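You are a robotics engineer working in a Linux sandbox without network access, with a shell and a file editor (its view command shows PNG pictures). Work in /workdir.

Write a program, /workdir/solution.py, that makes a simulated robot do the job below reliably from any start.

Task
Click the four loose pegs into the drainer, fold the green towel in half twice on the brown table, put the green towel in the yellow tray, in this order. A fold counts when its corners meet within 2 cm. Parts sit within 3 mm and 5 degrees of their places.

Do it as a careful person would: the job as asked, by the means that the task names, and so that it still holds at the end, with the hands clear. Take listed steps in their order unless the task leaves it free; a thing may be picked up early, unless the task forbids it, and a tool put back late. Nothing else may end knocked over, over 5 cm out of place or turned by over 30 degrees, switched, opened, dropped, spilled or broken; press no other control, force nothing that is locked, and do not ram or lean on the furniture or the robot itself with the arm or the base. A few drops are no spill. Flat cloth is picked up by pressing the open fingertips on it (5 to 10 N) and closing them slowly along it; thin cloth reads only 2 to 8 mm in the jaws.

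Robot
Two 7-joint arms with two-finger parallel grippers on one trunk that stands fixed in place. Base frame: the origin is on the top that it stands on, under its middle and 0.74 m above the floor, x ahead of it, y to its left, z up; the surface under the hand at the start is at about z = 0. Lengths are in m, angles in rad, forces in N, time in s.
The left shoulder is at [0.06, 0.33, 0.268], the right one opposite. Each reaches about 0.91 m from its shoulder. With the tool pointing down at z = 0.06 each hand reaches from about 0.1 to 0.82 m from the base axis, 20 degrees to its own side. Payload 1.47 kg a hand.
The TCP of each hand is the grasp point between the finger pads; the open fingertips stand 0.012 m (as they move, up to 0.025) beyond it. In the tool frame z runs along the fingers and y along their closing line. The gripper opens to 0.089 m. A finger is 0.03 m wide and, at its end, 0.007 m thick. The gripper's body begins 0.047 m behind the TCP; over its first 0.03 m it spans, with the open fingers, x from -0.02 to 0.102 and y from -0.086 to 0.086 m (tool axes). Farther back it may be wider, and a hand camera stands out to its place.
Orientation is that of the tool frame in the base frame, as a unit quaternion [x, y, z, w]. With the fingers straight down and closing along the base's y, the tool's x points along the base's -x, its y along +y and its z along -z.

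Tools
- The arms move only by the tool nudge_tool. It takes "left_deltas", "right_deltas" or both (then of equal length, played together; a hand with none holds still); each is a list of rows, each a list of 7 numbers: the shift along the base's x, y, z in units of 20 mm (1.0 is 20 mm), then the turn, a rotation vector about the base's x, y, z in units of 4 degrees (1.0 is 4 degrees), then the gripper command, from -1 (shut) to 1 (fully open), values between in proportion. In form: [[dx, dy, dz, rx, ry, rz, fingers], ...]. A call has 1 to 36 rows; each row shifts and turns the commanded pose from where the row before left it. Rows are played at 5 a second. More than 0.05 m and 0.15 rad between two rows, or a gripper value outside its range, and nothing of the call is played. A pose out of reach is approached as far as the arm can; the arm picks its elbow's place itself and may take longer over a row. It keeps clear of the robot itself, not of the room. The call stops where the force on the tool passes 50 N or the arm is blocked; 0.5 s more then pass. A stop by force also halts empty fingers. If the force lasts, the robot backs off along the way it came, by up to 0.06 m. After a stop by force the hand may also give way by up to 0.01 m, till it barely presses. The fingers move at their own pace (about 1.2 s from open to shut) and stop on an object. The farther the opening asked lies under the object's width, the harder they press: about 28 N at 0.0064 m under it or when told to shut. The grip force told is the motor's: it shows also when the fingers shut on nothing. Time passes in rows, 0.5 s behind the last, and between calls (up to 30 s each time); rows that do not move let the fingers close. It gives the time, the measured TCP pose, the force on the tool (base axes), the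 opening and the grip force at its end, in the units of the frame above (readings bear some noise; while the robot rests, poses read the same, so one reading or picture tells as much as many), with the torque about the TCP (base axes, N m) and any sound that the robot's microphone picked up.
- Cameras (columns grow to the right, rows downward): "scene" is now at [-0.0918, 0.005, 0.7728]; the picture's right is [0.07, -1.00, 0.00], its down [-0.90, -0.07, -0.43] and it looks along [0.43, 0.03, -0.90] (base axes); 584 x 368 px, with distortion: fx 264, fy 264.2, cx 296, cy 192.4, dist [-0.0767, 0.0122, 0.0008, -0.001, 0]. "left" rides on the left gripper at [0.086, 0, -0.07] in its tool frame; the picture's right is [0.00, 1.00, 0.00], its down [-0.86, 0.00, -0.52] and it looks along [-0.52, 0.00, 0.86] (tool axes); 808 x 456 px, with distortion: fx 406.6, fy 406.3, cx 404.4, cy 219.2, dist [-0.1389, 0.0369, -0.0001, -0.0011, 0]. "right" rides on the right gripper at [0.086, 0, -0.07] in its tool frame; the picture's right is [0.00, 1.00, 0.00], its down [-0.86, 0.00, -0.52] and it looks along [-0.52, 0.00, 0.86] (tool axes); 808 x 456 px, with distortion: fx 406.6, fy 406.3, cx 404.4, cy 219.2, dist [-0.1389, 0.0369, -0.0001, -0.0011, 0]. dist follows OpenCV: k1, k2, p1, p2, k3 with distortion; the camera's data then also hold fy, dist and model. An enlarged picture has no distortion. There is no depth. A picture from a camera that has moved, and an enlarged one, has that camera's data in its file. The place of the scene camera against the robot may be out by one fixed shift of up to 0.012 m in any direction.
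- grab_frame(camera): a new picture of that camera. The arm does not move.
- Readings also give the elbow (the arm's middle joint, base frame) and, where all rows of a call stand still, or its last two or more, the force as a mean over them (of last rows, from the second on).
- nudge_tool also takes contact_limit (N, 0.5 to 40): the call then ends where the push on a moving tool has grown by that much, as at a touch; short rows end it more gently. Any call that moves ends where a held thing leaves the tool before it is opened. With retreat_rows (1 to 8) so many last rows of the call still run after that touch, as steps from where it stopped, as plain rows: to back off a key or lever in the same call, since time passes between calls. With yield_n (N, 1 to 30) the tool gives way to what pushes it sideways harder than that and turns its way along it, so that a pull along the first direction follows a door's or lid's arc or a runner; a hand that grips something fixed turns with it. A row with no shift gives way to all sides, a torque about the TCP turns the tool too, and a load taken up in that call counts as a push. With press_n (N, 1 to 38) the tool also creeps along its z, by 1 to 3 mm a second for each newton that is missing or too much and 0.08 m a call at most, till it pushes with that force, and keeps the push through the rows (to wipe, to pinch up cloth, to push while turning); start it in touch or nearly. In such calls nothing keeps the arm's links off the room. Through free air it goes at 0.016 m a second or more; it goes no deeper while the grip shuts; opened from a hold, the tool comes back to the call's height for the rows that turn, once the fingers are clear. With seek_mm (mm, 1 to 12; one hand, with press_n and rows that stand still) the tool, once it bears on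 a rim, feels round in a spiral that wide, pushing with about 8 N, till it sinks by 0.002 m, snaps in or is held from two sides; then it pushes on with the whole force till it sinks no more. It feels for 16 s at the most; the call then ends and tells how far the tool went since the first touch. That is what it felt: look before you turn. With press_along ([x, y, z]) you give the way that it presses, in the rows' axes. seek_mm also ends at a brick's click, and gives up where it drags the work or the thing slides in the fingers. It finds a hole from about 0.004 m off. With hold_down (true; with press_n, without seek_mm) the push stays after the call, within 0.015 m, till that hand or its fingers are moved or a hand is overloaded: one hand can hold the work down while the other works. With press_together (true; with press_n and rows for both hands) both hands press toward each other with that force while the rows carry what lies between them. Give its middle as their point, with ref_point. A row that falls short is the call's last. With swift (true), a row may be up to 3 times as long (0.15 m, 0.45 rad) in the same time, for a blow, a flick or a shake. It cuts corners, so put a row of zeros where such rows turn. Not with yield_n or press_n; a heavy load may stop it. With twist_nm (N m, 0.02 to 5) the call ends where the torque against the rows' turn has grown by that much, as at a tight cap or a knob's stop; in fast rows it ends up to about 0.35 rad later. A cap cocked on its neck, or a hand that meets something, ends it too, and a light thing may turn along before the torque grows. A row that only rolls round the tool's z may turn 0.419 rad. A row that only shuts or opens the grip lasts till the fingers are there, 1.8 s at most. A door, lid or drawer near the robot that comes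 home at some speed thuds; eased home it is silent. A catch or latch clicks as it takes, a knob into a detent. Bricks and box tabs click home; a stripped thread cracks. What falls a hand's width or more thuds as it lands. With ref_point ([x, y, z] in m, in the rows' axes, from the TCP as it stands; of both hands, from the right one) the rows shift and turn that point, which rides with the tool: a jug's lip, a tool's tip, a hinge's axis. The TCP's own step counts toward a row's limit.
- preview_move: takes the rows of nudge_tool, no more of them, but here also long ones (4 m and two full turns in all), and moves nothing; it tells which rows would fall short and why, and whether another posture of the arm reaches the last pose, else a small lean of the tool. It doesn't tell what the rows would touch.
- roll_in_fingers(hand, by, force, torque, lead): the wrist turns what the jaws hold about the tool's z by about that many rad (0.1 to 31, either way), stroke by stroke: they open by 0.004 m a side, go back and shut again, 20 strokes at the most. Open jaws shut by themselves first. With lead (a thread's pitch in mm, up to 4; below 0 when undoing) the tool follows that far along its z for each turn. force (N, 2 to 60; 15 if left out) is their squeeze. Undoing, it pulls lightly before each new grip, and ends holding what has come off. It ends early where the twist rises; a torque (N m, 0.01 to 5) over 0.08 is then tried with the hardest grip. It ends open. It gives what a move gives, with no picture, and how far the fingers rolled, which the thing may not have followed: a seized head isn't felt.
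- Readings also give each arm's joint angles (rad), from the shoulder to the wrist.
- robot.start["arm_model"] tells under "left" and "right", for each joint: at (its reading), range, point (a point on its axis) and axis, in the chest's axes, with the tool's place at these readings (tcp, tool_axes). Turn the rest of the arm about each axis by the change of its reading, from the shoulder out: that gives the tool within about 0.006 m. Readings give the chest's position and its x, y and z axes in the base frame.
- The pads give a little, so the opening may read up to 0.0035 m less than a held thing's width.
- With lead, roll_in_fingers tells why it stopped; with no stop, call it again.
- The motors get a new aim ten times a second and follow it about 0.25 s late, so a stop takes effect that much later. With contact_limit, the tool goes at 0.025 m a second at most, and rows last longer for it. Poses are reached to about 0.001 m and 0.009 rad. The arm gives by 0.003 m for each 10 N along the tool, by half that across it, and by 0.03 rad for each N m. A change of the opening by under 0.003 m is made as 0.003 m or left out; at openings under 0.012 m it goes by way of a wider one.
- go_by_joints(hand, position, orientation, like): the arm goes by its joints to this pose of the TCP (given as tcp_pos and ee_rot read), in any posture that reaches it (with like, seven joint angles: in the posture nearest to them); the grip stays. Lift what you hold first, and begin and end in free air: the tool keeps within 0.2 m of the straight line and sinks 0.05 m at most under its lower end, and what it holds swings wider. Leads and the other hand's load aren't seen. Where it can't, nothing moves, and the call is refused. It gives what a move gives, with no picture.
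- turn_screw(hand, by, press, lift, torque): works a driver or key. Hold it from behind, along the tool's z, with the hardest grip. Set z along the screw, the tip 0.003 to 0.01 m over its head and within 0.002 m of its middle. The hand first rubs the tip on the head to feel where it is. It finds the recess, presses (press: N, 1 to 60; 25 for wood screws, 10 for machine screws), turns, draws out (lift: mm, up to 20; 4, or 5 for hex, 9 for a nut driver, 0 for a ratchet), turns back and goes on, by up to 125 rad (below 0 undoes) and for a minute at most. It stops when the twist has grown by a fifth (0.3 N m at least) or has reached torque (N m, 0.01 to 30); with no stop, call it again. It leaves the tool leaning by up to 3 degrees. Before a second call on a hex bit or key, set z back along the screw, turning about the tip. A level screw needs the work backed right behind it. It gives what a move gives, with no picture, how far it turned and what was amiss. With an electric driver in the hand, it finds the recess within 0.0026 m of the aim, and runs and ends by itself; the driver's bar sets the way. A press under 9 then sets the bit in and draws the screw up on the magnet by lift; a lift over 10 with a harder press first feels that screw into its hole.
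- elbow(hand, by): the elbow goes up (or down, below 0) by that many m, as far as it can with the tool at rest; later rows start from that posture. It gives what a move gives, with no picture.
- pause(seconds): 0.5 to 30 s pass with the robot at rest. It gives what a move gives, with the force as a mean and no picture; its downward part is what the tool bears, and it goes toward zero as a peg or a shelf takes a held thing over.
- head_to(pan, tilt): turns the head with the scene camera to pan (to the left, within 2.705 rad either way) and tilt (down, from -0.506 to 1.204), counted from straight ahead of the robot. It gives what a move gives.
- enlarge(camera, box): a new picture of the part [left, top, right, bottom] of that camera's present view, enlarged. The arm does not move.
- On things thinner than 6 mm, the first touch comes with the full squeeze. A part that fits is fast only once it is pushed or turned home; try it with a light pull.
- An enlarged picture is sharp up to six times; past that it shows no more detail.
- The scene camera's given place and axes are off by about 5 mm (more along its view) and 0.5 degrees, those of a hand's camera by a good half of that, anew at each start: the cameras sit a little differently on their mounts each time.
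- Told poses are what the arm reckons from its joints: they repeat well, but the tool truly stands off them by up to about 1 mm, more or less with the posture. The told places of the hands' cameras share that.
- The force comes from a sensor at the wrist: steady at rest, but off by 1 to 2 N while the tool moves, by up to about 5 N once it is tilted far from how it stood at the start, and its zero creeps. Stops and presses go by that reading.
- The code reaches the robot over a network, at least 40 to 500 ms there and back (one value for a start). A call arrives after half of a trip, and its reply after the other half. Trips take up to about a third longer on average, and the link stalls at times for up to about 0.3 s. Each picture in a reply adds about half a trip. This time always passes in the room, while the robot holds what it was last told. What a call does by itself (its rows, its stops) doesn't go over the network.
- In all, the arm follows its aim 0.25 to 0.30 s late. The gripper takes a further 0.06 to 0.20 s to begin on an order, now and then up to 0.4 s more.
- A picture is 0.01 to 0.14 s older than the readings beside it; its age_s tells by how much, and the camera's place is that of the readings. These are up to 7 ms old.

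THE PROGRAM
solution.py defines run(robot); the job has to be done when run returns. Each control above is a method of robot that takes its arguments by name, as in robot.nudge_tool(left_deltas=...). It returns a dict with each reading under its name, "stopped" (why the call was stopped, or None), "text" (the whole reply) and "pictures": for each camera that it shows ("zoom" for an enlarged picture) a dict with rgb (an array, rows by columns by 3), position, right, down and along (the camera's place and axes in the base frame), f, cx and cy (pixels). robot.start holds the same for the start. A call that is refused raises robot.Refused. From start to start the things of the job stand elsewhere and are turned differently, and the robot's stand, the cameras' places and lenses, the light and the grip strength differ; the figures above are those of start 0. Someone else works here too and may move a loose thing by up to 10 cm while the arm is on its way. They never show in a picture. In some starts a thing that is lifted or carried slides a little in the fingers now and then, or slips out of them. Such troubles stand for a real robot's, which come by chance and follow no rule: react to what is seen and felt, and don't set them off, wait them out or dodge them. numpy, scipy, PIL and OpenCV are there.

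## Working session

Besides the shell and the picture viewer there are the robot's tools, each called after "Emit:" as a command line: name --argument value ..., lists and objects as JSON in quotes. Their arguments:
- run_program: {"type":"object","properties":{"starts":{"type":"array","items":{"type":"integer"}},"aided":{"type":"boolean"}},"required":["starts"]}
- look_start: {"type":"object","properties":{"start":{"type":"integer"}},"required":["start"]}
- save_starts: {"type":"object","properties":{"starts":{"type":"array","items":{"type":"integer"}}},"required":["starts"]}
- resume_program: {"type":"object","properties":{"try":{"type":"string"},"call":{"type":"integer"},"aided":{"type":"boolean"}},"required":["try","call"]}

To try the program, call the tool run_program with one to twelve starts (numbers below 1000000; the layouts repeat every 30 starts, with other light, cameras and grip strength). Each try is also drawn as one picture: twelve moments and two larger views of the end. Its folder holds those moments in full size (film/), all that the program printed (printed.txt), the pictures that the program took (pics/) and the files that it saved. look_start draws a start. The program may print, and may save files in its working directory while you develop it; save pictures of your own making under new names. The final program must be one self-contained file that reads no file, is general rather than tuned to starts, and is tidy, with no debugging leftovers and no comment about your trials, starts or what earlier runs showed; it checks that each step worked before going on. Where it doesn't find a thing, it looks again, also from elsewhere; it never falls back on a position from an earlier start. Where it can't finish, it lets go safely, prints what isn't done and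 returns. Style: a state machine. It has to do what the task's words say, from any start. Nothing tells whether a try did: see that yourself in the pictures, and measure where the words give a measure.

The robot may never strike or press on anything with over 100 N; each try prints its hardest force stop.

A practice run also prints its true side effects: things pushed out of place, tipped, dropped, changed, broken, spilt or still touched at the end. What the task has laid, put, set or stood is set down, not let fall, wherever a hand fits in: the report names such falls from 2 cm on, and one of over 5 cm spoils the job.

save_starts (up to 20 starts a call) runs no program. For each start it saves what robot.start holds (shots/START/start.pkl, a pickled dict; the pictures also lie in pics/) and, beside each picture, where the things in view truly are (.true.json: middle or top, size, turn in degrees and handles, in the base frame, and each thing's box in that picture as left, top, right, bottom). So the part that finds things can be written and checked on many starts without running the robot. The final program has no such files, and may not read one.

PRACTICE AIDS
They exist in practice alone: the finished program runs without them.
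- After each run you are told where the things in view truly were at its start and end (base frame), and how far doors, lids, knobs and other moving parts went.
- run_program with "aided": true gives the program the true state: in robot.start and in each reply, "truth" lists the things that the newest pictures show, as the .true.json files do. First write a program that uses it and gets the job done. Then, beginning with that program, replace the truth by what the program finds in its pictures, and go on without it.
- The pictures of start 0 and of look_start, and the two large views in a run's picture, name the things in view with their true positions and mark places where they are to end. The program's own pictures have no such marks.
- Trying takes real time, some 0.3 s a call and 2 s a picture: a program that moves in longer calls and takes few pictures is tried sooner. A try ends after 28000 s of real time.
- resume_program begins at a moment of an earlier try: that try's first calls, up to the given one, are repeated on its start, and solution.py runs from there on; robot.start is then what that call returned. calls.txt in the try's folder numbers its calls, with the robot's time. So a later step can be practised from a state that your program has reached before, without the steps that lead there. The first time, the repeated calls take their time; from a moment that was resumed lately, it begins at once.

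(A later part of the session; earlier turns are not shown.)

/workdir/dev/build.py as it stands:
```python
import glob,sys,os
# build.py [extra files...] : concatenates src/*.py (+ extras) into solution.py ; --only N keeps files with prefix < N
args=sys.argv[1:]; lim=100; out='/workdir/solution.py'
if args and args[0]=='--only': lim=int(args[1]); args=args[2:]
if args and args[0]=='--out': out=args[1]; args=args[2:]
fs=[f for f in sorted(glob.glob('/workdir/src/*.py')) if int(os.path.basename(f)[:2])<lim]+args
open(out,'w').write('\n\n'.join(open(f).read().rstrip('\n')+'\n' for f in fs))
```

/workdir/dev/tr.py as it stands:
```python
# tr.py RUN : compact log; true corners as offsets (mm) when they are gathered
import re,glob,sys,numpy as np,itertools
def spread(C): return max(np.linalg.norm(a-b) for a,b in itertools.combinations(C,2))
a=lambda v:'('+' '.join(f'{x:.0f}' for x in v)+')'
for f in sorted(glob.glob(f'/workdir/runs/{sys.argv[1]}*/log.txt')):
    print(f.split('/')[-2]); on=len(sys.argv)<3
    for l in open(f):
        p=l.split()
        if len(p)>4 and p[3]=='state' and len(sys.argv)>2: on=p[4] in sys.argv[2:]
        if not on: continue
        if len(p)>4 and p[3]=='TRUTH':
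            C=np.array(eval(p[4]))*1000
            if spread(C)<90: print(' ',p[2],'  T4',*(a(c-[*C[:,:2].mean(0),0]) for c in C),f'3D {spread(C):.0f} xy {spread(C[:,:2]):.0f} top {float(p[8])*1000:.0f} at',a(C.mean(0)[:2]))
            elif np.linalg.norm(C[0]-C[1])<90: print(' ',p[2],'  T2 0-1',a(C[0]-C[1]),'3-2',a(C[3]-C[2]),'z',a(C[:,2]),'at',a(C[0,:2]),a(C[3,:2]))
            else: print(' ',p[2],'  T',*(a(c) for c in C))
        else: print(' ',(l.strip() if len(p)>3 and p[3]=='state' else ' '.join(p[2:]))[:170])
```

```bash
cd /workdir; wc -l src/*.py dev/*.py; cat dev/x_a.py; cat dev/b.sh
```

```text
    61 src/00_head.py
   164 src/10_camera.py
   214 src/20_motion.py
   203 src/30_things.py
   100 src/40_towel.py
    57 src/50_job.py
   139 src/55_pegs.py
   131 src/58_room.py
   243 src/60_spread.py
   141 src/65_fold.py
    31 src/90_run.py
     7 dev/build.py
    21 dev/chk1.py
     9 dev/crop.py
     4 dev/ed.py
    62 dev/fit_fingers.py
    18 dev/flow.py
    16 dev/folds.py
    29 dev/layouts.py
    70 dev/lib0.py
    25 dev/mock.py
    22 dev/mock2.py
    12 dev/mont.py
   149 dev/old_65_fold.py
    37 dev/rec.py
    13 dev/res.py
    12 dev/show.py
    41 dev/sv.py
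    12 dev/t1.py
    19 dev/t_cloth.py
    30 dev/t_corner.py
     6 dev/t_lay.py
    40 dev/t_pegs.py
    12 dev/t_plan.py
    18 dev/t_survey.py
    16 dev/tr.py
    15 dev/vw.py
    57 dev/x_a.py
    38 dev/x_cloth.py
    47 dev/x_end.py
    11 dev/x_hem.py
    28 dev/x_line.py
    34 dev/x_pin2.py
    48 dev/x_pinch.py
    38 dev/x_re.py
    40 dev/x_s.py
    19 dev/x_two.py
    11 dev/zc.py
  2570 total
def reach_out(w): return np.interp(w,(0,.045,.089),(.025,.0215,.012))
class Exp6(Exp3):
    def jaw(self,xy,z,az,lean,d,w,side=1):
        """pose that has the tip of one pad at that place; fingers point toward d at positive lean; side 1: the pad away from d"""
        lean=np.radians(lean); back=np.r_[-np.sin(lean)*d,np.cos(lean)]; upper=np.r_[np.cos(lean)*d,np.sin(lean)]
        return Pose(at(xy,z)+reach_out(w)*back+side*w/2*upper,az,lean*d)
    def steer(self,hand,steps):
        arms=self.arms; poses=[arms.pose(hand)]+[unwound(hand,p) for p,_ in steps]; turns=[arms.rotation(hand)]+[p.rotation() for p in poses[1:]]
        arms.asked[hand]=steps[-1][1]
        with contextlib.suppress(Slipped):
            arms.play({hand:[[*((b.p-a.p)/ROW_SHIFT),*((s*r.inv()).as_rotvec()/ROW_TURN),arms.fingers(w)] for a,b,r,s,(_,w) in zip(poses,poses[1:],turns,turns[1:],steps)]})
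    def fold_once(self):
        arms = self.arms; T=self.tray_hand()
        _, flat = self.lying_box()
        places = {}
        for hand in HANDS:
            az = flat.yaw + np.pi * (hand == "left")
            end = flat.centre - TOWEL[0] / 2 * direction(az)
            cloth = self.look_down(hand, end, az, 0.17)
            frame = Box(self.halfway(cloth, end, az, (0.03, 0.075), TOWEL[1]), az, None)
            inward, aside = frame.local(cloth.outline).T
            places[hand] = frame.place((np.median(inward[(np.abs(aside) < 0.015) & (inward < 0.05)]) + 0.016, 0.0))
        line = places["left"] - places["right"]
        half = np.linalg.norm(line) / 2 * np.array([0.0, 1.0, 0.0])
        self.pinch_line({hand: Pose(at(places[hand], TIPS), heading(-SIDE[hand] * line)) for hand in HANDS}, ASTRIDE[0])
        self.together({hand: easy(hand, at(places[hand], 0.17), heading(-SIDE[hand] * line)) for hand in HANDS}, step=0.015)
        x=self.far-.14; ys=np.arange(-.6,.6,.001); inside=ys[self.tray.outside(np.c_[0*ys+x+.08,ys])<0]; rim=SIDE[T]*(SIDE[T]*inside).min(); note('rim',rim,tuple(self.tray))
        end, back = np.array([x,rim+SIDE[T]*(P['overhang']-.016-half[1])]), direction(0.0)
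        way = [{hand: easy(hand, place + SIDE[hand] * half + (hand==T)*np.array([0,0,.018]), -SIDE[hand] * np.pi / 2) for hand in HANDS}
               for place in self.trailing(end, back, TOWEL[1] / 2 + 0.013, 0.04)]
        self.together(way[0], step=0.02)
        self.together(*way[1:], step=0.012)
        self.set_down({hand: back for hand in HANDS})
        return self.fold_twice
    def fold_twice(self):
        arms=self.arms; hand=self.tray_hand(); self.park(*HANDS); self.overview(); own=_last['own']; note_truth(arms)
        a,b=(own[0]+own[1])[:2]/2,(own[2]+own[3])[:2]/2
        if (a[1]>b[1])!=(SIDE[hand]>0): a,b=b,a
        u=unit(b-a); v=across(u)*-np.sign(across(u)[0]); s=P['s']; a=a+s*v; b=b+s*v; az=heading(-v); L=P['lean']; W=P['open']
        self.look_down(hand,a,az,.15)
        arms.go(hand,self.jaw(a-.015*u,.08,az,L,u,W),opening=W)
        arms.go(hand,self.jaw(a-.015*u,.014,az,L,u,W),step=.02); self.snap(hand,a)
        q=a+P['depth']*u
        arms.go(hand,self.jaw(q,.012,az,L,u,W),step=.008); self.snap(hand,a)
        self.steer(hand,[(self.jaw(q+.003*k*u,.012+.014*k,az,L,u,w),w) for k,w in zip(np.linspace(0,1,9)[1:],np.linspace(W,.007,9)[1:])]); arms.grip({hand:0.}); note('w',arms.opening(hand)); self.snap(hand,a)
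        A=np.linspace(0,np.pi,13)[1:]; p0,p1=q,b-P['short']*u; R=distance(p0,p1)/2
        way=[self.jaw(p0+(p1-p0)*(1-np.cos(t))/2,np.interp(t,(0,np.pi),(.026,.013))+P['rise']*R*np.sin(t),az,np.interp(t,(0,1.5,2.8),(L,0,-P['end_lean'])),u,.003) for t in A]
        arms.go(hand,*way[:6],step=.015); self.snap(hand,b); arms.go(hand,*way[6:],step=.015); self.snap(hand,b)
        self.steer(hand,[(self.jaw(p1+.03*k*u,.013,az,P['end_lean'],-u,w),w) for k,w in zip(np.linspace(0,1,9),np.linspace(.008,.04,9))]); self.snap(hand,b)
        arms.go(hand,arms.shifted(hand,at(.01*u,.03)),arms.shifted(hand,.09*UP),step=.015); arms.go(hand,Pose(at(b-.04*u,.14),az),opening=MAX_OPENING); self.snap(hand,b)
        return self.carry
    def carry(self):
        arms, hand = self.arms, self.tray_hand()
        return Folder.carry(self)
P=dict(overhang=.036,s=.05,lean=50,open=.036,depth=.017,rise=.85,short=.021,end_lean=25)
def run(robot):
    j=Exp6(robot); j.go_on(j.restore() if RESUME else j.begin)
#!/bin/bash
# b.sh XFILE RESUMES... : experiment build
cd /workdir; x=$1; shift; python dev/build.py dev/rec.py dev/x_cloth.py dev/x_line.py dev/x_end.py dev/$x.py && python dev/res.py "$@" && python -m py_compile solution.py
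```

Emit:
resume_program --try "032_start145" --call 240 --aided true

```text
start 145: the program ran to its end; ended at 485 s after 46 calls; force stops 0; side effects: none; picture: runs/047_start145/film.png
truly, at the start (base frame, m): drainer peg middle [0.409, -0.459, 0.061], turned 93.0 degrees; drainer peg middle [0.359, -0.461, 0.061], turned 93.0 degrees; drainer peg middle [0.407, -0.409, 0.061], turned 93.0 degrees; drainer peg middle [0.357, -0.411, 0.061], turned 93.0 degrees; green towel middle [0.281, -0.208, 0.022], its own corners [[0.377, -0.173, 0.001], [0.276, -0.16, 0.001], [0.162, -0.212, 0.001], [0.24, -0.176, 0.03]], 17% lying open; brown table top [0.165, -0.17, 0.0], turned -90.0 degrees; yellow tray top [0.226, 0.142, 0.004], turned -94.0 degrees; peg block middle [0.383, -0.435, 0.01], turned 93.0 degrees; glassware drainer middle [0.225, -0.455, 0.064], turned 90.0 degrees; yellow tray middle [0.226, 0.142, 0.011], turned 86.0 degrees
truly, at the end (base frame, m): drainer peg middle [0.225, -0.484, 0.073], turned 59.0 degrees; drainer peg middle [0.281, -0.426, 0.073], turned 92.0 degrees; drainer peg middle [0.281, -0.484, 0.073], turned 71.0 degrees; drainer peg middle [0.224, -0.426, 0.073], turned 77.0 degrees; green towel middle [0.352, 0.086, 0.005], its own corners [[0.414, -0.098, 0.001], [0.42, -0.095, 0.001], [0.415, 0.257, 0.008], [0.413, 0.244, 0.005]], 49% lying open; brown table top [0.165, -0.17, 0.0], turned -90.0 degrees; yellow tray top [0.332, 0.336, 0.004], turned -94.0 degrees; yellow tray middle [0.332, 0.336, 0.011], turned 86.0 degrees; peg block middle [0.383, -0.434, 0.01], turned 93.0 degrees; glassware drainer middle [0.225, -0.455, 0.064], turned 90.0 degrees
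```

```bash
cd /workdir; python dev/tr.py 047; cat runs/047_start145/calls.txt | tail -48 | cut -c1-150; ls runs/047_start145/pics | head -50; cat dev/vw.py
```

```text
047_start145
  c242 t402 v1 state fold_once 50
  v2   T (178 -178 13) (440 -180 1) (440 197 1) (172 177 20)
  v2 box ([0.3116,0.0081] 1.601 [0.3809,0.2783]) 0.1022
  v3 sides [-0.1325,0.1344]
  v4 sides [-0.1378,0.1266]
  v4 gentle (0.0073 0.0059)
  v4 nipped (([0.3057,0.1783,0.0266] 0.0023) ([0.3121,-0.1673,0.0271] 0.0023))
  v4 rim 0.236 ([0.332,0.34] 3.062 [0.26,0.2])
  c258 t440 v4 state fold_twice 131
  v5   T2 0-1 (-6 -3 0) 3-2 (-2 -6 -2) z (1 1 7 5) at (414 -98) (412 259)
  v7   T2 0-1 (-6 -3 0) 3-2 (-2 -6 -2) z (1 1 7 5) at (414 -98) (412 259)
  v8   T2 0-1 (-6 -3 0) 3-2 (-2 -2 -2) z (1 1 7 5) at (414 -98) (412 252)
  v8 w 0
  v9   T2 0-1 (-6 -3 0) 3-2 (-3 -10 -12) z (1 1 17 5) at (414 -98) (410 243)
  v10   T2 0-1 (-6 -3 0) 3-2 (-2 -13 -3) z (1 1 8 5) at (414 -98) (413 244)
  v11   T2 0-1 (-6 -3 0) 3-2 (-2 -13 -3) z (1 1 8 5) at (414 -98) (413 244)
  v12   T2 0-1 (-6 -3 0) 3-2 (-2 -13 -3) z (1 1 8 5) at (414 -98) (413 244)
  v13   T2 0-1 (-6 -3 0) 3-2 (-2 -13 -3) z (1 1 8 5) at (414 -98) (413 244)
  c279 t475 v13 state carry 179
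  v15   T2 0-1 (-6 -3 0) 3-2 (-2 -13 -3) z (1 1 8 5) at (414 -98) (413 244)
  v15 box ([0.3568,0.0847] 1.548 [0.37,0.1509]) 0.04983
  v16 SETBACK the folded towel could not be pinched
  v17   T2 0-1 (-6 -3 0) 3-2 (-2 -13 -3) z (1 1 8 5) at (414 -98) (413 244)
239 395.8 s enlarge
240 401.1 s nudge_tool
241 402.3 s pause
242 402.5 s grab_frame
243 402.9 s enlarge
244 406.9 s nudge_tool
245 407.2 s grab_frame
246 411.1 s nudge_tool
247 411.3 s grab_frame
248 413.2 s nudge_tool
249 415.3 s nudge_tool
250 416.8 s nudge_tool
251 418.9 s nudge_tool
252 423.7 s nudge_tool
253 424.6 s nudge_tool
254 426.2 s nudge_tool
255 428.9 s nudge_tool
256 431.8 s nudge_tool
257 437.4 s nudge_tool
258 439.7 s nudge_tool
259 443.6 s nudge_tool
260 443.9 s enlarge
261 446.3 s nudge_tool
262 446.6 s grab_frame
263 448.9 s nudge_tool
264 450.4 s nudge_tool
265 450.6 s grab_frame
266 452.5 s nudge_tool
267 452.7 s grab_frame
268 456.1 s nudge_tool
269 457.4 s nudge_tool
270 457.6 s grab_frame
271 463.1 s nudge_tool
272 463.3 s grab_frame
273 467.8 s nudge_tool
274 468.0 s grab_frame
275 470.7 s nudge_tool
276 470.9 s grab_frame
277 473.3 s nudge_tool
278 475.4 s nudge_tool
279 475.6 s grab_frame
280 479.3 s nudge_tool
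281 479.5 s grab_frame
282 481.6 s nudge_tool
283 481.8 s enlarge
284 484.5 s nudge_tool
285 484.7 s grab_frame
286 485.1 s grab_frame
285_scene.json
285_scene.png
286_zoom.json
286_zoom.png
288_left.json
288_left.png
290_right.json
290_right.png
304_zoom.json
304_zoom.png
306_left.json
306_left.png
310_left.json
310_left.png
312_left.json
312_left.png
315_left.json
315_left.png
317_left.json
317_left.png
319_left.json
319_left.png
321_left.json
321_left.png
325_left.json
325_left.png
327_left.json
327_left.png
329_zoom.json
329_zoom.png
331_left.json
331_left.png
332_scene.json
332_scene.png
# vw.py cols width run:n,n,n run:n ...  -> view/a.png  (true corners marked when known)
from sv import *; from mont import *
ns=load_src(); ims=[];lab=[]; w=int(sys.argv[2])
for a in sys.argv[3:]:
    run,ns_=a.split(':'); R=recs(run); idx=[]
    for n in ns_.split(','): idx+=list(range(int(n.split('-')[0]),int(n.split('-')[-1])+1))
    for n in idx:
        if n in R:
            im=R[n]['pic']['rgb'][:,:,::-1].copy(); k=w/im.shape[1]; im=cv2.resize(im,(w,int(k*im.shape[0])),interpolation=cv2.INTER_AREA)
            for t in R[n].get('truth') or []:
                if 'own_corners' in t:
                    for i,p in enumerate(view_of(ns,R[n]).project(np.array(t['own_corners']))*k):
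                        if abs(p).max()<3000: p=tuple(int(v) for v in p); cv2.circle(im,p,3,(0,0,255),-1); cv2.putText(im,str(i),(p[0]+4,p[1]),0,.45,(255,255,255),1)
            ims.append(im); lab.append(f"{run.split('start')[-1]}:{n} {R[n]['cam']}")
cv2.imwrite('/workdir/view/a.png',mont(ims,int(sys.argv[1]),lab))
```

```bash
cd /workdir; cat src/00_head.py src/10_camera.py src/20_motion.py
```

```text
"""Click four pegs into the drainer, spread and fold the towel twice, and lay it in the tray."""
import contextlib
import itertools
from collections import namedtuple
from functools import cached_property

import cv2
import numpy as np
from scipy import ndimage, optimize
from scipy.spatial.transform import Rotation

# ---------------------------------------------------------------- the robot (m, rad)
HANDS = ("left", "right")
SIDE = {"left": 1.0, "right": -1.0}
OTHER = {"left": "right", "right": "left"}
BASE = {hand: np.array([0.06, 0.33 * SIDE[hand]]) for hand in HANDS}
SHOULDER_Z = 0.268
WRIST_BACK, WRIST_ASIDE = 0.247, 0.076      # the wrist's middle, from the TCP
WRIST_RANGE = (0.21, 0.615)                 # its comfortable distances from the shoulder
UPPER_ARM, FOREARM = 0.298, 0.351
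ELBOW_BACK = 0.14                           # how far the elbow may go behind the shoulder
MAX_OPENING = 0.089
ROW_SHIFT, ROW_TURN, MAX_ROWS = 0.02, np.radians(4.0), 36
UP = np.array([0.0, 0.0, 1.0])


class Setback(Exception):
    """A step did not work; the state machine looks again and decides how to go on."""


class Slipped(Setback):
    """What was held has left the fingers."""


def wrap(angle):
    return (angle + np.pi) % (2 * np.pi) - np.pi


def unit(vector):
    return np.asarray(vector, float) / np.maximum(np.linalg.norm(vector, axis=-1, keepdims=True), 1e-9)


def heading(vector):
    return np.arctan2(vector[1], vector[0])


def direction(angle):
    return np.stack([np.cos(angle), np.sin(angle)], -1)


def across(vector):
    return np.asarray(vector)[..., 1::-1] * (-1.0, 1.0)


def at(xy, z):
    xy = np.asarray(xy, float)[..., :2]
    return np.concatenate([xy, np.broadcast_to(z, xy.shape[:-1])[..., None]], -1)


def distance(a, b):
    return float(np.linalg.norm(np.asarray(a, float) - np.asarray(b, float)))
# ---------------------------------------------------------------- cameras
CAMERA_PLACE = np.array([0.086, 0.0, -0.07])
CAMERA_AXES = np.array([[0.0, 1.0, 0.0], [-0.8564, 0.0, -0.5163], [-0.5163, 0.0, 0.8564]])
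MOUNT_SPREAD = np.array([0.0016, 0.0016, 0.004, 0.004, 0.004, 0.004])
# Edges of a fully open finger as its camera sees them (tool axes), with the number of points taken on each.
FINGER_EDGES = (((0.015, 0.0521, -0.002), (0.015, 0.0521, 0.0087), 8),
                ((0.015, 0.0511, 0.0107), (0.015, 0.0481, 0.0107), 4),
                ((0.011, 0.0445, 0.0105), (-0.011, 0.0445, 0.0105), 10),
                ((-0.0145, 0.0445, 0.0065), (-0.0145, 0.0445, -0.016), 10))


class View:
    """A picture with its camera's geometry; shift and turn (base axes) correct the told place and axes."""

    def __init__(self, picture, shift=0.0, turn=np.eye(3)):
        self.rgb = np.ascontiguousarray(picture["rgb"], np.uint8)
        self.shift, self.turn = shift, turn
        self.axes = np.array([picture[key] for key in ("right", "down", "along")], float) @ turn.T
        self.position = np.array(picture["position"], float) + shift
        self.focal = np.array([picture["f"], picture.get("fy", picture["f"])], float)
        self.centre = np.array([picture["cx"], picture["cy"]], float)
        self.dist = np.array(picture.get("dist", np.zeros(5)), float)
        self.size = np.array(self.rgb.shape[1::-1])

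    def _distort(self, xy):
        k1, k2, p1, p2, k3 = self.dist
        x, y = xy[..., 0], xy[..., 1]
        r2 = np.minimum(x * x + y * y, 3.0)
        gain = 1 + r2 * (k1 + r2 * (k2 + r2 * k3))
        return np.stack([x * gain + 2 * p1 * x * y + p2 * (r2 + 2 * x * x),
                         y * gain + p1 * (r2 + 2 * y * y) + 2 * p2 * x * y], -1)

    def project_local(self, local):
        depth = np.maximum(local[..., 2:], 1e-4)
        return self._distort(local[..., :2] / depth) * self.focal + self.centre

    def project(self, points):
        return self.project_local((np.asarray(points, float) - self.position) @ self.axes.T)

    def rays(self, pixels):
        seen = (np.asarray(pixels, float) - self.centre) / self.focal
        xy = seen.copy()
        for _ in range(12):
            xy += seen - self._distort(xy)
        return np.concatenate([xy, np.ones_like(xy[..., :1])], -1) @ self.axes

    def on_level(self, pixels, z=0.0):
        """Where the pixels' rays meet the level z, as x and y."""
        rays = self.rays(pixels)
        return self.position[:2] + rays[..., :2] * (z - self.position[2]) / np.minimum(rays[..., 2:], -1e-3)

    def shows(self, pixels, margin=0.0):
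        return np.all((pixels >= margin) & (pixels <= self.size - 1 - margin), -1)

    def sample(self, image, points, outside=0.0):
        return sample(image, self.project(points), outside)

    @cached_property
    def colours(self):
        """Red, green and blue, lightly smoothed."""
        return cv2.split(cv2.GaussianBlur(self.rgb.astype(np.float32), (0, 0), 0.8))

    @cached_property
    def edge_tensor(self):
        tones = [16 * np.sqrt(plane + 4) for plane in self.colours]
        du = [cv2.Sobel(plane, -1, 1, 0, scale=0.125) for plane in tones]
        dv = [cv2.Sobel(plane, -1, 0, 1, scale=0.125) for plane in tones]
        return cv2.merge([sum(a * b for a, b in zip(*pair)) for pair in ((du, du), (du, dv), (dv, dv))])

    def edge_match(self, points, tangents):
        """From -1 to 1 for each point of an outline: how well the picture shows an edge that runs its way."""
        pixels = self.project(points)
        run = self.project(points + 1e-3 * tangents) - pixels
        u, v = np.moveaxis(run / (np.linalg.norm(run, axis=-1, keepdims=True) + 1e-9), -1, 0)
        uu, uv, vv = np.moveaxis(sample(self.edge_tensor, pixels), -1, 0)
        along = np.maximum(uu * u * u + 2 * uv * u * v + vv * v * v, 0)
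        over, along = np.sqrt(np.maximum(uu + vv - along, 0)), np.sqrt(along)
        return (over - along) / (over + along + 7.0)


def hand_view(picture, tcp, mount):
    """A hand camera's picture, tied to the TCP's reading; mount corrects the camera in its own axes."""
    told = View(picture)
    place = tcp + (CAMERA_AXES @ CAMERA_PLACE + mount[:3]) @ told.axes
    return View(picture, place - told.position, Rotation.from_rotvec(mount[3:] @ told.axes).as_matrix())


def find_mount(view):
    """How a hand's camera truly sits, from the outline of its open fingers; None if that is not clear."""
    starts, ways, sides = (np.array(part) for part in zip(*[
        ((np.add(a, share * np.subtract(b, a))) * (1, side, 1), np.subtract(b, a) * (1, side, 1), side)
        for side in (-1, 1) for a, b, count in FINGER_EDGES for share in np.linspace(0, 1, count)]))

    def project(points, scaled):
        mount = scaled * MOUNT_SPREAD
        local = (points - CAMERA_PLACE) @ CAMERA_AXES.T - mount[:3]
        return view.project_local(local @ Rotation.from_rotvec(mount[3:]).as_matrix())

    pixels = project(starts, np.zeros(6))
    tangents = project(starts + 0.01 * ways, np.zeros(6)) - pixels
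    normals = tangents[:, ::-1] * (-1, 1) * (sides / np.linalg.norm(tangents, axis=1))[:, None]
    grey = cv2.GaussianBlur(view.rgb.mean(2).astype(np.float32), (0, 0), 1.0)

    def rise(image, places):
        return sample(image, places + normals) - sample(image, places - normals)

    shifts = np.array(list(itertools.product(range(-30, 31), repeat=2)))[:, None]
    votes = np.clip(rise(np.log(grey + 25), pixels + shifts), -0.1, 0.15)
    for side in (-1, 1):
        pixels[sides == side] += shifts[votes[:, sides == side].sum(1).argmax(), 0]
    steps = np.arange(-4, 4.01, 0.1)[:, None] * np.ones(len(pixels))
    for _ in range(3):
        rises = rise(grey, pixels + steps[..., None] * normals)
        edges = pixels + np.average(steps, 0, np.maximum(rises - 0.5 * rises.max(0), 1e-9))[:, None] * normals
        clear = rises.max(0) > 3
        fit = optimize.least_squares(lambda m: np.r_[((project(starts, m) - edges) * normals).sum(1)[clear] / 0.6, m],
                                     np.zeros(6), loss="soft_l1")
        pixels = project(starts, fit.x)
    good = np.sum(np.abs(fit.fun[:-6]) < 1.5) > 0.62 * len(clear) and np.abs(fit.x).max() < 4.5
    return fit.x * MOUNT_SPREAD if good else None


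def sample(image, pixels, outside=0.0):
    """Bilinear values of an image at any array of pixels."""
    flat = np.clip(pixels, -1e4, 1e4).reshape(-1, 2).astype(np.float32)
    count = len(flat)
    flat = np.resize(flat, (-(-count // 1024), 1024, 2))
    values = cv2.remap(image, flat, None, cv2.INTER_LINEAR, borderValue=(outside,) * 4)
    return values.reshape((-1,) + image.shape[2:])[:count].reshape(pixels.shape[:-1] + image.shape[2:])


class Grid:
    """A map of part of the table: columns run along x, rows along y."""

    def __init__(self, low, high, step):
        self.low, self.step = np.array(low, float), step
        counts = np.ceil((np.array(high) - self.low) / step).astype(int) + 1
        self.xy = self.low + step * np.stack(np.meshgrid(np.arange(counts[0]), np.arange(counts[1])), -1)
        self.shape = self.xy.shape[:2]

    def level(self, z):
        return np.concatenate([self.xy, np.full(self.shape + (1,), z)], -1)

    def cell(self, xy):
        return (np.asarray(xy, float) - self.low) / self.step

    def place(self, cell):
        return self.low + self.step * np.asarray(cell, float)


def climb(score, start, steps, rounds=4, reach=2):
    """Maximises score (of an array of parameter sets) on ever finer grids; gives the parameters and their score."""
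    best, steps = np.array(start, float), np.array(steps, float)
    for _ in range(rounds):
        trials = best + steps * np.array(list(itertools.product(range(-reach, reach + 1), repeat=len(best))))
        scores = score(trials)
        best, steps, reach = trials[scores.argmax()], steps / 2, min(reach, 2)
    return best, float(scores.max())


def peaks(values, radius, count):
    """Cells (column, row) of the highest local maxima of a map."""
    rows, columns = np.nonzero((values == ndimage.maximum_filter(values, 2 * radius + 1)) & (values > 0))
    return np.stack([columns, rows], 1)[np.argsort(-values[rows, columns])[:count]]
# ---------------------------------------------------------------- moving the arms
class Pose(namedtuple("Pose", "p az lean", defaults=(np.zeros(2),))):
    """The TCP's place; az: where the hand's camera side points; lean: where to and how far the fingers slant."""

    def rotation(self):
        return slant(self.lean) * Rotation.from_euler("yz", [np.pi, self.az - np.pi])


def slant(lean):
    return Rotation.from_rotvec(at(-across(lean), 0.0))


def radial(hand, point):
    """Direction from the arm's base to a point."""
    return heading(np.asarray(point)[:2] - BASE[hand])


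def lean_needed(hand, place):
    """The least outward lean (inward below zero) that keeps the wrist well within reach and the elbow off the wall."""
    leans = np.radians(sorted(range(-44, 61, 2), key=abs))
    out = distance(place[:2], BASE[hand]) - WRIST_BACK * np.sin(leans) - WRIST_ASIDE * np.cos(leans)
    up = place[2] - SHOULDER_Z + WRIST_BACK * np.cos(leans) - WRIST_ASIDE * np.sin(leans)
    wrist = np.hypot(out, up)
    spread = np.arccos(np.clip((UPPER_ARM ** 2 + wrist ** 2 - FOREARM ** 2) / (2 * UPPER_ARM * wrist), -1, 1))
    elbow = UPPER_ARM * np.cos(np.arctan2(up, out) + spread)
    return leans[np.argmin(np.abs(wrist - np.clip(wrist, *WRIST_RANGE)) + np.maximum(-ELBOW_BACK - elbow, 0))]


def easy(hand, place, az=None):
    """A pose at that place, as upright as the arm's reach allows; unless told, the camera points outward."""
    place, outward = np.asarray(place, float), radial(hand, place)
    return Pose(place, outward if az is None else az, lean_needed(hand, place) * direction(outward))


def unwound(hand, pose):
    """The same pose, its azimuth counted so that the last joint never has to pass its stop."""
    outward = radial(hand, pose.p)
    return pose._replace(az=outward + wrap(pose.az - outward))


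def blend(a, b, share):
    return Pose(*(x + (y - x) * share for x, y in zip(a, b)))


def swing(hand, start, end, count=None):
    """Poses that lead from start to end round the arm's own base instead of across it."""
    first, turn = radial(hand, start.p), wrap(radial(hand, end.p) - radial(hand, start.p))
    count = count or int(abs(turn) / 0.45) + 1
    end, poses = unwound(hand, end), []
    for share in np.arange(1, count + 1) / count:
        reach = np.interp(share, (0, 1), [distance(pose.p[:2], BASE[hand]) for pose in (start, end)])
        pose = blend(start, end, share)
        poses.append(pose._replace(p=at(BASE[hand] + reach * direction(first + share * turn), pose.p[2])))
    return poses


class Arms:
    """The robot's controls, with the newest readings kept."""

    def __init__(self, robot):
        self.robot = robot
        self.reading = robot.start
        self.heard = ""
        self.mount = {hand: np.zeros(6) for hand in HANDS}
        self.asked = {hand: 0.0 if self.squeeze(hand) > 3 else self.opening(hand) for hand in HANDS}

    def call(self, control, **arguments):
        try:
            reply = getattr(self.robot, control)(**arguments)
        except self.robot.Refused as refusal:
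            raise Setback(f"{control} was refused: {refusal}") from None
        if "left_tcp_pos" in reply:
            self.reading = reply
        self.heard += str(reply.get("heard", ""))
        return reply

    # readings
    def place(self, hand):
        return np.array(self.reading[hand + "_tcp_pos"], float)

    def rotation(self, hand):
        return Rotation.from_quat(self.reading[hand + "_ee_rot"])

    def force(self, hand):
        return np.array(self.reading[hand + "_ft_force"], float)

    def opening(self, hand):
        return float(self.reading[hand + "_gripper_width"])

    def squeeze(self, hand):
        return float(self.reading[hand + "_grasp_force"])

    def pose(self, hand):
        place, fingers = self.place(hand), self.rotation(hand).apply(UP)
        lean = unit(fingers[:2]) * np.arctan2(np.hypot(*fingers[:2]), -fingers[2])
        az = heading((slant(lean).inv() * self.rotation(hand)).apply((1.0, 0.0, 0.0)))
        wound = radial(hand, place) + SIDE[hand] * self.reading[hand + "_joint angles"][6]
        return Pose(place, wound + wrap(az - wound), lean)

    # pictures
    def picture(self, camera):
        return self.call("grab_frame", camera=camera)["pictures"][camera]

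    def look(self, camera):
        picture = self.picture(camera)
        return hand_view(picture, self.place(camera), self.mount[camera]) if camera in HANDS else View(picture)

    def enlarge(self, camera, view, points, margin):
        """An enlarged picture of the part of the present view that holds the points."""
        pixels = view.project(points)
        low = np.clip(pixels.min(0) - margin, 0, view.size - 24)
        high = np.clip(pixels.max(0) + margin, low + 20, view.size - 1)
        reply = self.call("enlarge", camera=camera, box=[int(v) for v in (*low, *high)])
        return View(reply["pictures"]["zoom"], view.shift, view.turn)

    # moves
    def _rows(self, ways, step):
        """Rows that take each hand through its poses, all hands in step."""
        tracks = {hand: [self.pose(hand)] for hand in ways}
        for stage in zip(*ways.values()):
            legs = {hand: (tracks[hand][-1], unwound(hand, pose)) for hand, pose in zip(ways, stage)}
            length = max(max(distance(a.p, b.p) / step, np.hypot(b.az - a.az, distance(a.lean, b.lean)) / (3.2 * step))
                         for a, b in legs.values())
            count = max(1, int(np.ceil(length - 0.02)))
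            for hand, (a, b) in legs.items():
                tracks[hand] += [blend(a, b, k / count) for k in range(1, count + 1)]
        rows = {}
        for hand, track in tracks.items():
            turns = [self.rotation(hand)] + [pose.rotation() for pose in track[1:]]
            fingers = self.fingers(self.asked[hand])
            rows[hand] = [[*((b.p - a.p) / ROW_SHIFT), *((s * r.inv()).as_rotvec() / ROW_TURN), fingers]
                          for a, b, r, s in zip(track, track[1:], turns, turns[1:])]
        return rows

    @staticmethod
    def fingers(opening):
        return float(np.clip(2 * opening / MAX_OPENING - 1, -1, 1))

    def play(self, rows, **options):
        """Plays rows; tells whether they ended at a touch that was asked for."""
        for first in range(0, len(next(iter(rows.values()))), MAX_ROWS):
            part = {hand + "_deltas": np.array(part[first:first + MAX_ROWS], float).tolist()
                    for hand, part in rows.items()}
            reply = self.call("nudge_tool", **part, **options)
            if reply["stopped"]:
                if "as much as was asked" in reply["stopped"]:
                    return True
                raise (Slipped if "left the tool" in reply["stopped"] else Setback)(reply["stopped"])
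        return False

    def travel(self, ways, step=0.045, openings=None, slack=0.004, **options):
        """Moves one or both hands through lists of poses; tells whether a touch ended the move."""
        self.asked.update(openings or {})
        for _ in range(2):
            if self.play(self._rows(ways, step), **options):
                return True
            ways = {hand: way[-1:] for hand, way in ways.items() if distance(self.place(hand), way[-1].p) > slack}
            if not ways:
                return False
        raise Setback(f"the {' and '.join(ways)} hand fell short of its aim")

    def go(self, hand, *poses, opening=None, **options):
        return self.travel({hand: poses}, openings=None if opening is None else {hand: opening}, **options)

    def swing_to(self, hand, pose, *then, **options):
        return self.go(hand, *swing(hand, self.pose(hand), pose), *then, **options)

    def press(self, hand, force, rows, shift=(0.0, 0.0), **options):
        """Pushes straight down with that force, meanwhile shifting sideways."""
        row = [*(np.asarray(shift) / rows / ROW_SHIFT), 0, 0, 0, 0, self.fingers(self.asked[hand])]
        self.play({hand: [row] * rows}, press_n=force, press_along=[0, 0, -1], **options)

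    def shifted(self, hand, shift):
        pose = self.pose(hand)
        return pose._replace(p=pose.p + np.asarray(shift, float))

    def grip(self, openings):
        self.asked.update(openings)
        self.play({hand: [[0] * 6 + [self.fingers(opening)]] for hand, opening in openings.items()})

    def ease_fingers(self, towards, widths, **options):
        """Takes the fingers slowly through these openings; the finger on the side toward stays where it is."""
        self.asked.update({hand: widths[-1] for hand in towards})
        with contextlib.suppress(Slipped):
            self.play({hand: [[*(toward * (before - width) / 2 / ROW_SHIFT), 0, 0, 0, 0, self.fingers(width)]
                              for before, width in zip([widths[0], *widths], widths)]
                       for hand, toward in towards.items()}, **options)

    def raise_elbows(self):
        """Brings an elbow that has drifted to the side, where there may be a wall, back over its arm."""
        for hand in HANDS:
            aside = across(direction(radial(hand, self.place(hand)))) @ (self.reading[hand + "_elbow"][:2] - BASE[hand])
            if abs(aside) > 0.08 and self.place(hand)[2] > 0.1:
                was = np.array(self.reading[hand + "_elbow"])
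                self.call("elbow", hand=hand, by=0.25)
                note("elbow", hand, aside, was, np.array(self.reading[hand + "_elbow"]), self.place(hand))

    def reachable(self, ways):
        """Asks the robot whether the hands can go through these poses from where they are."""
        rows = self._rows(ways, 0.3)
        try:
            reply = self.call("preview_move", **{hand + "_deltas": np.array(part).tolist() for hand, part in rows.items()})
        except Setback:
            return False
        return "fall short" not in reply["text"]

    def take_posture(self, hand, pose):
        """Goes to a pose by the joints, into the posture with the elbow straight up."""
        outward = radial(hand, pose.p)
        like = [-SIDE[hand] * outward, -0.5, 0.0, 2.1, 0.0, 1.4, SIDE[hand] * wrap(pose.az - outward)]
        reply = self.call("go_by_joints", hand=hand, position=pose.p.tolist(),
                          orientation=pose.rotation().as_quat().tolist(), like=like)
        if reply["stopped"]:
            raise Setback(reply["stopped"])
```

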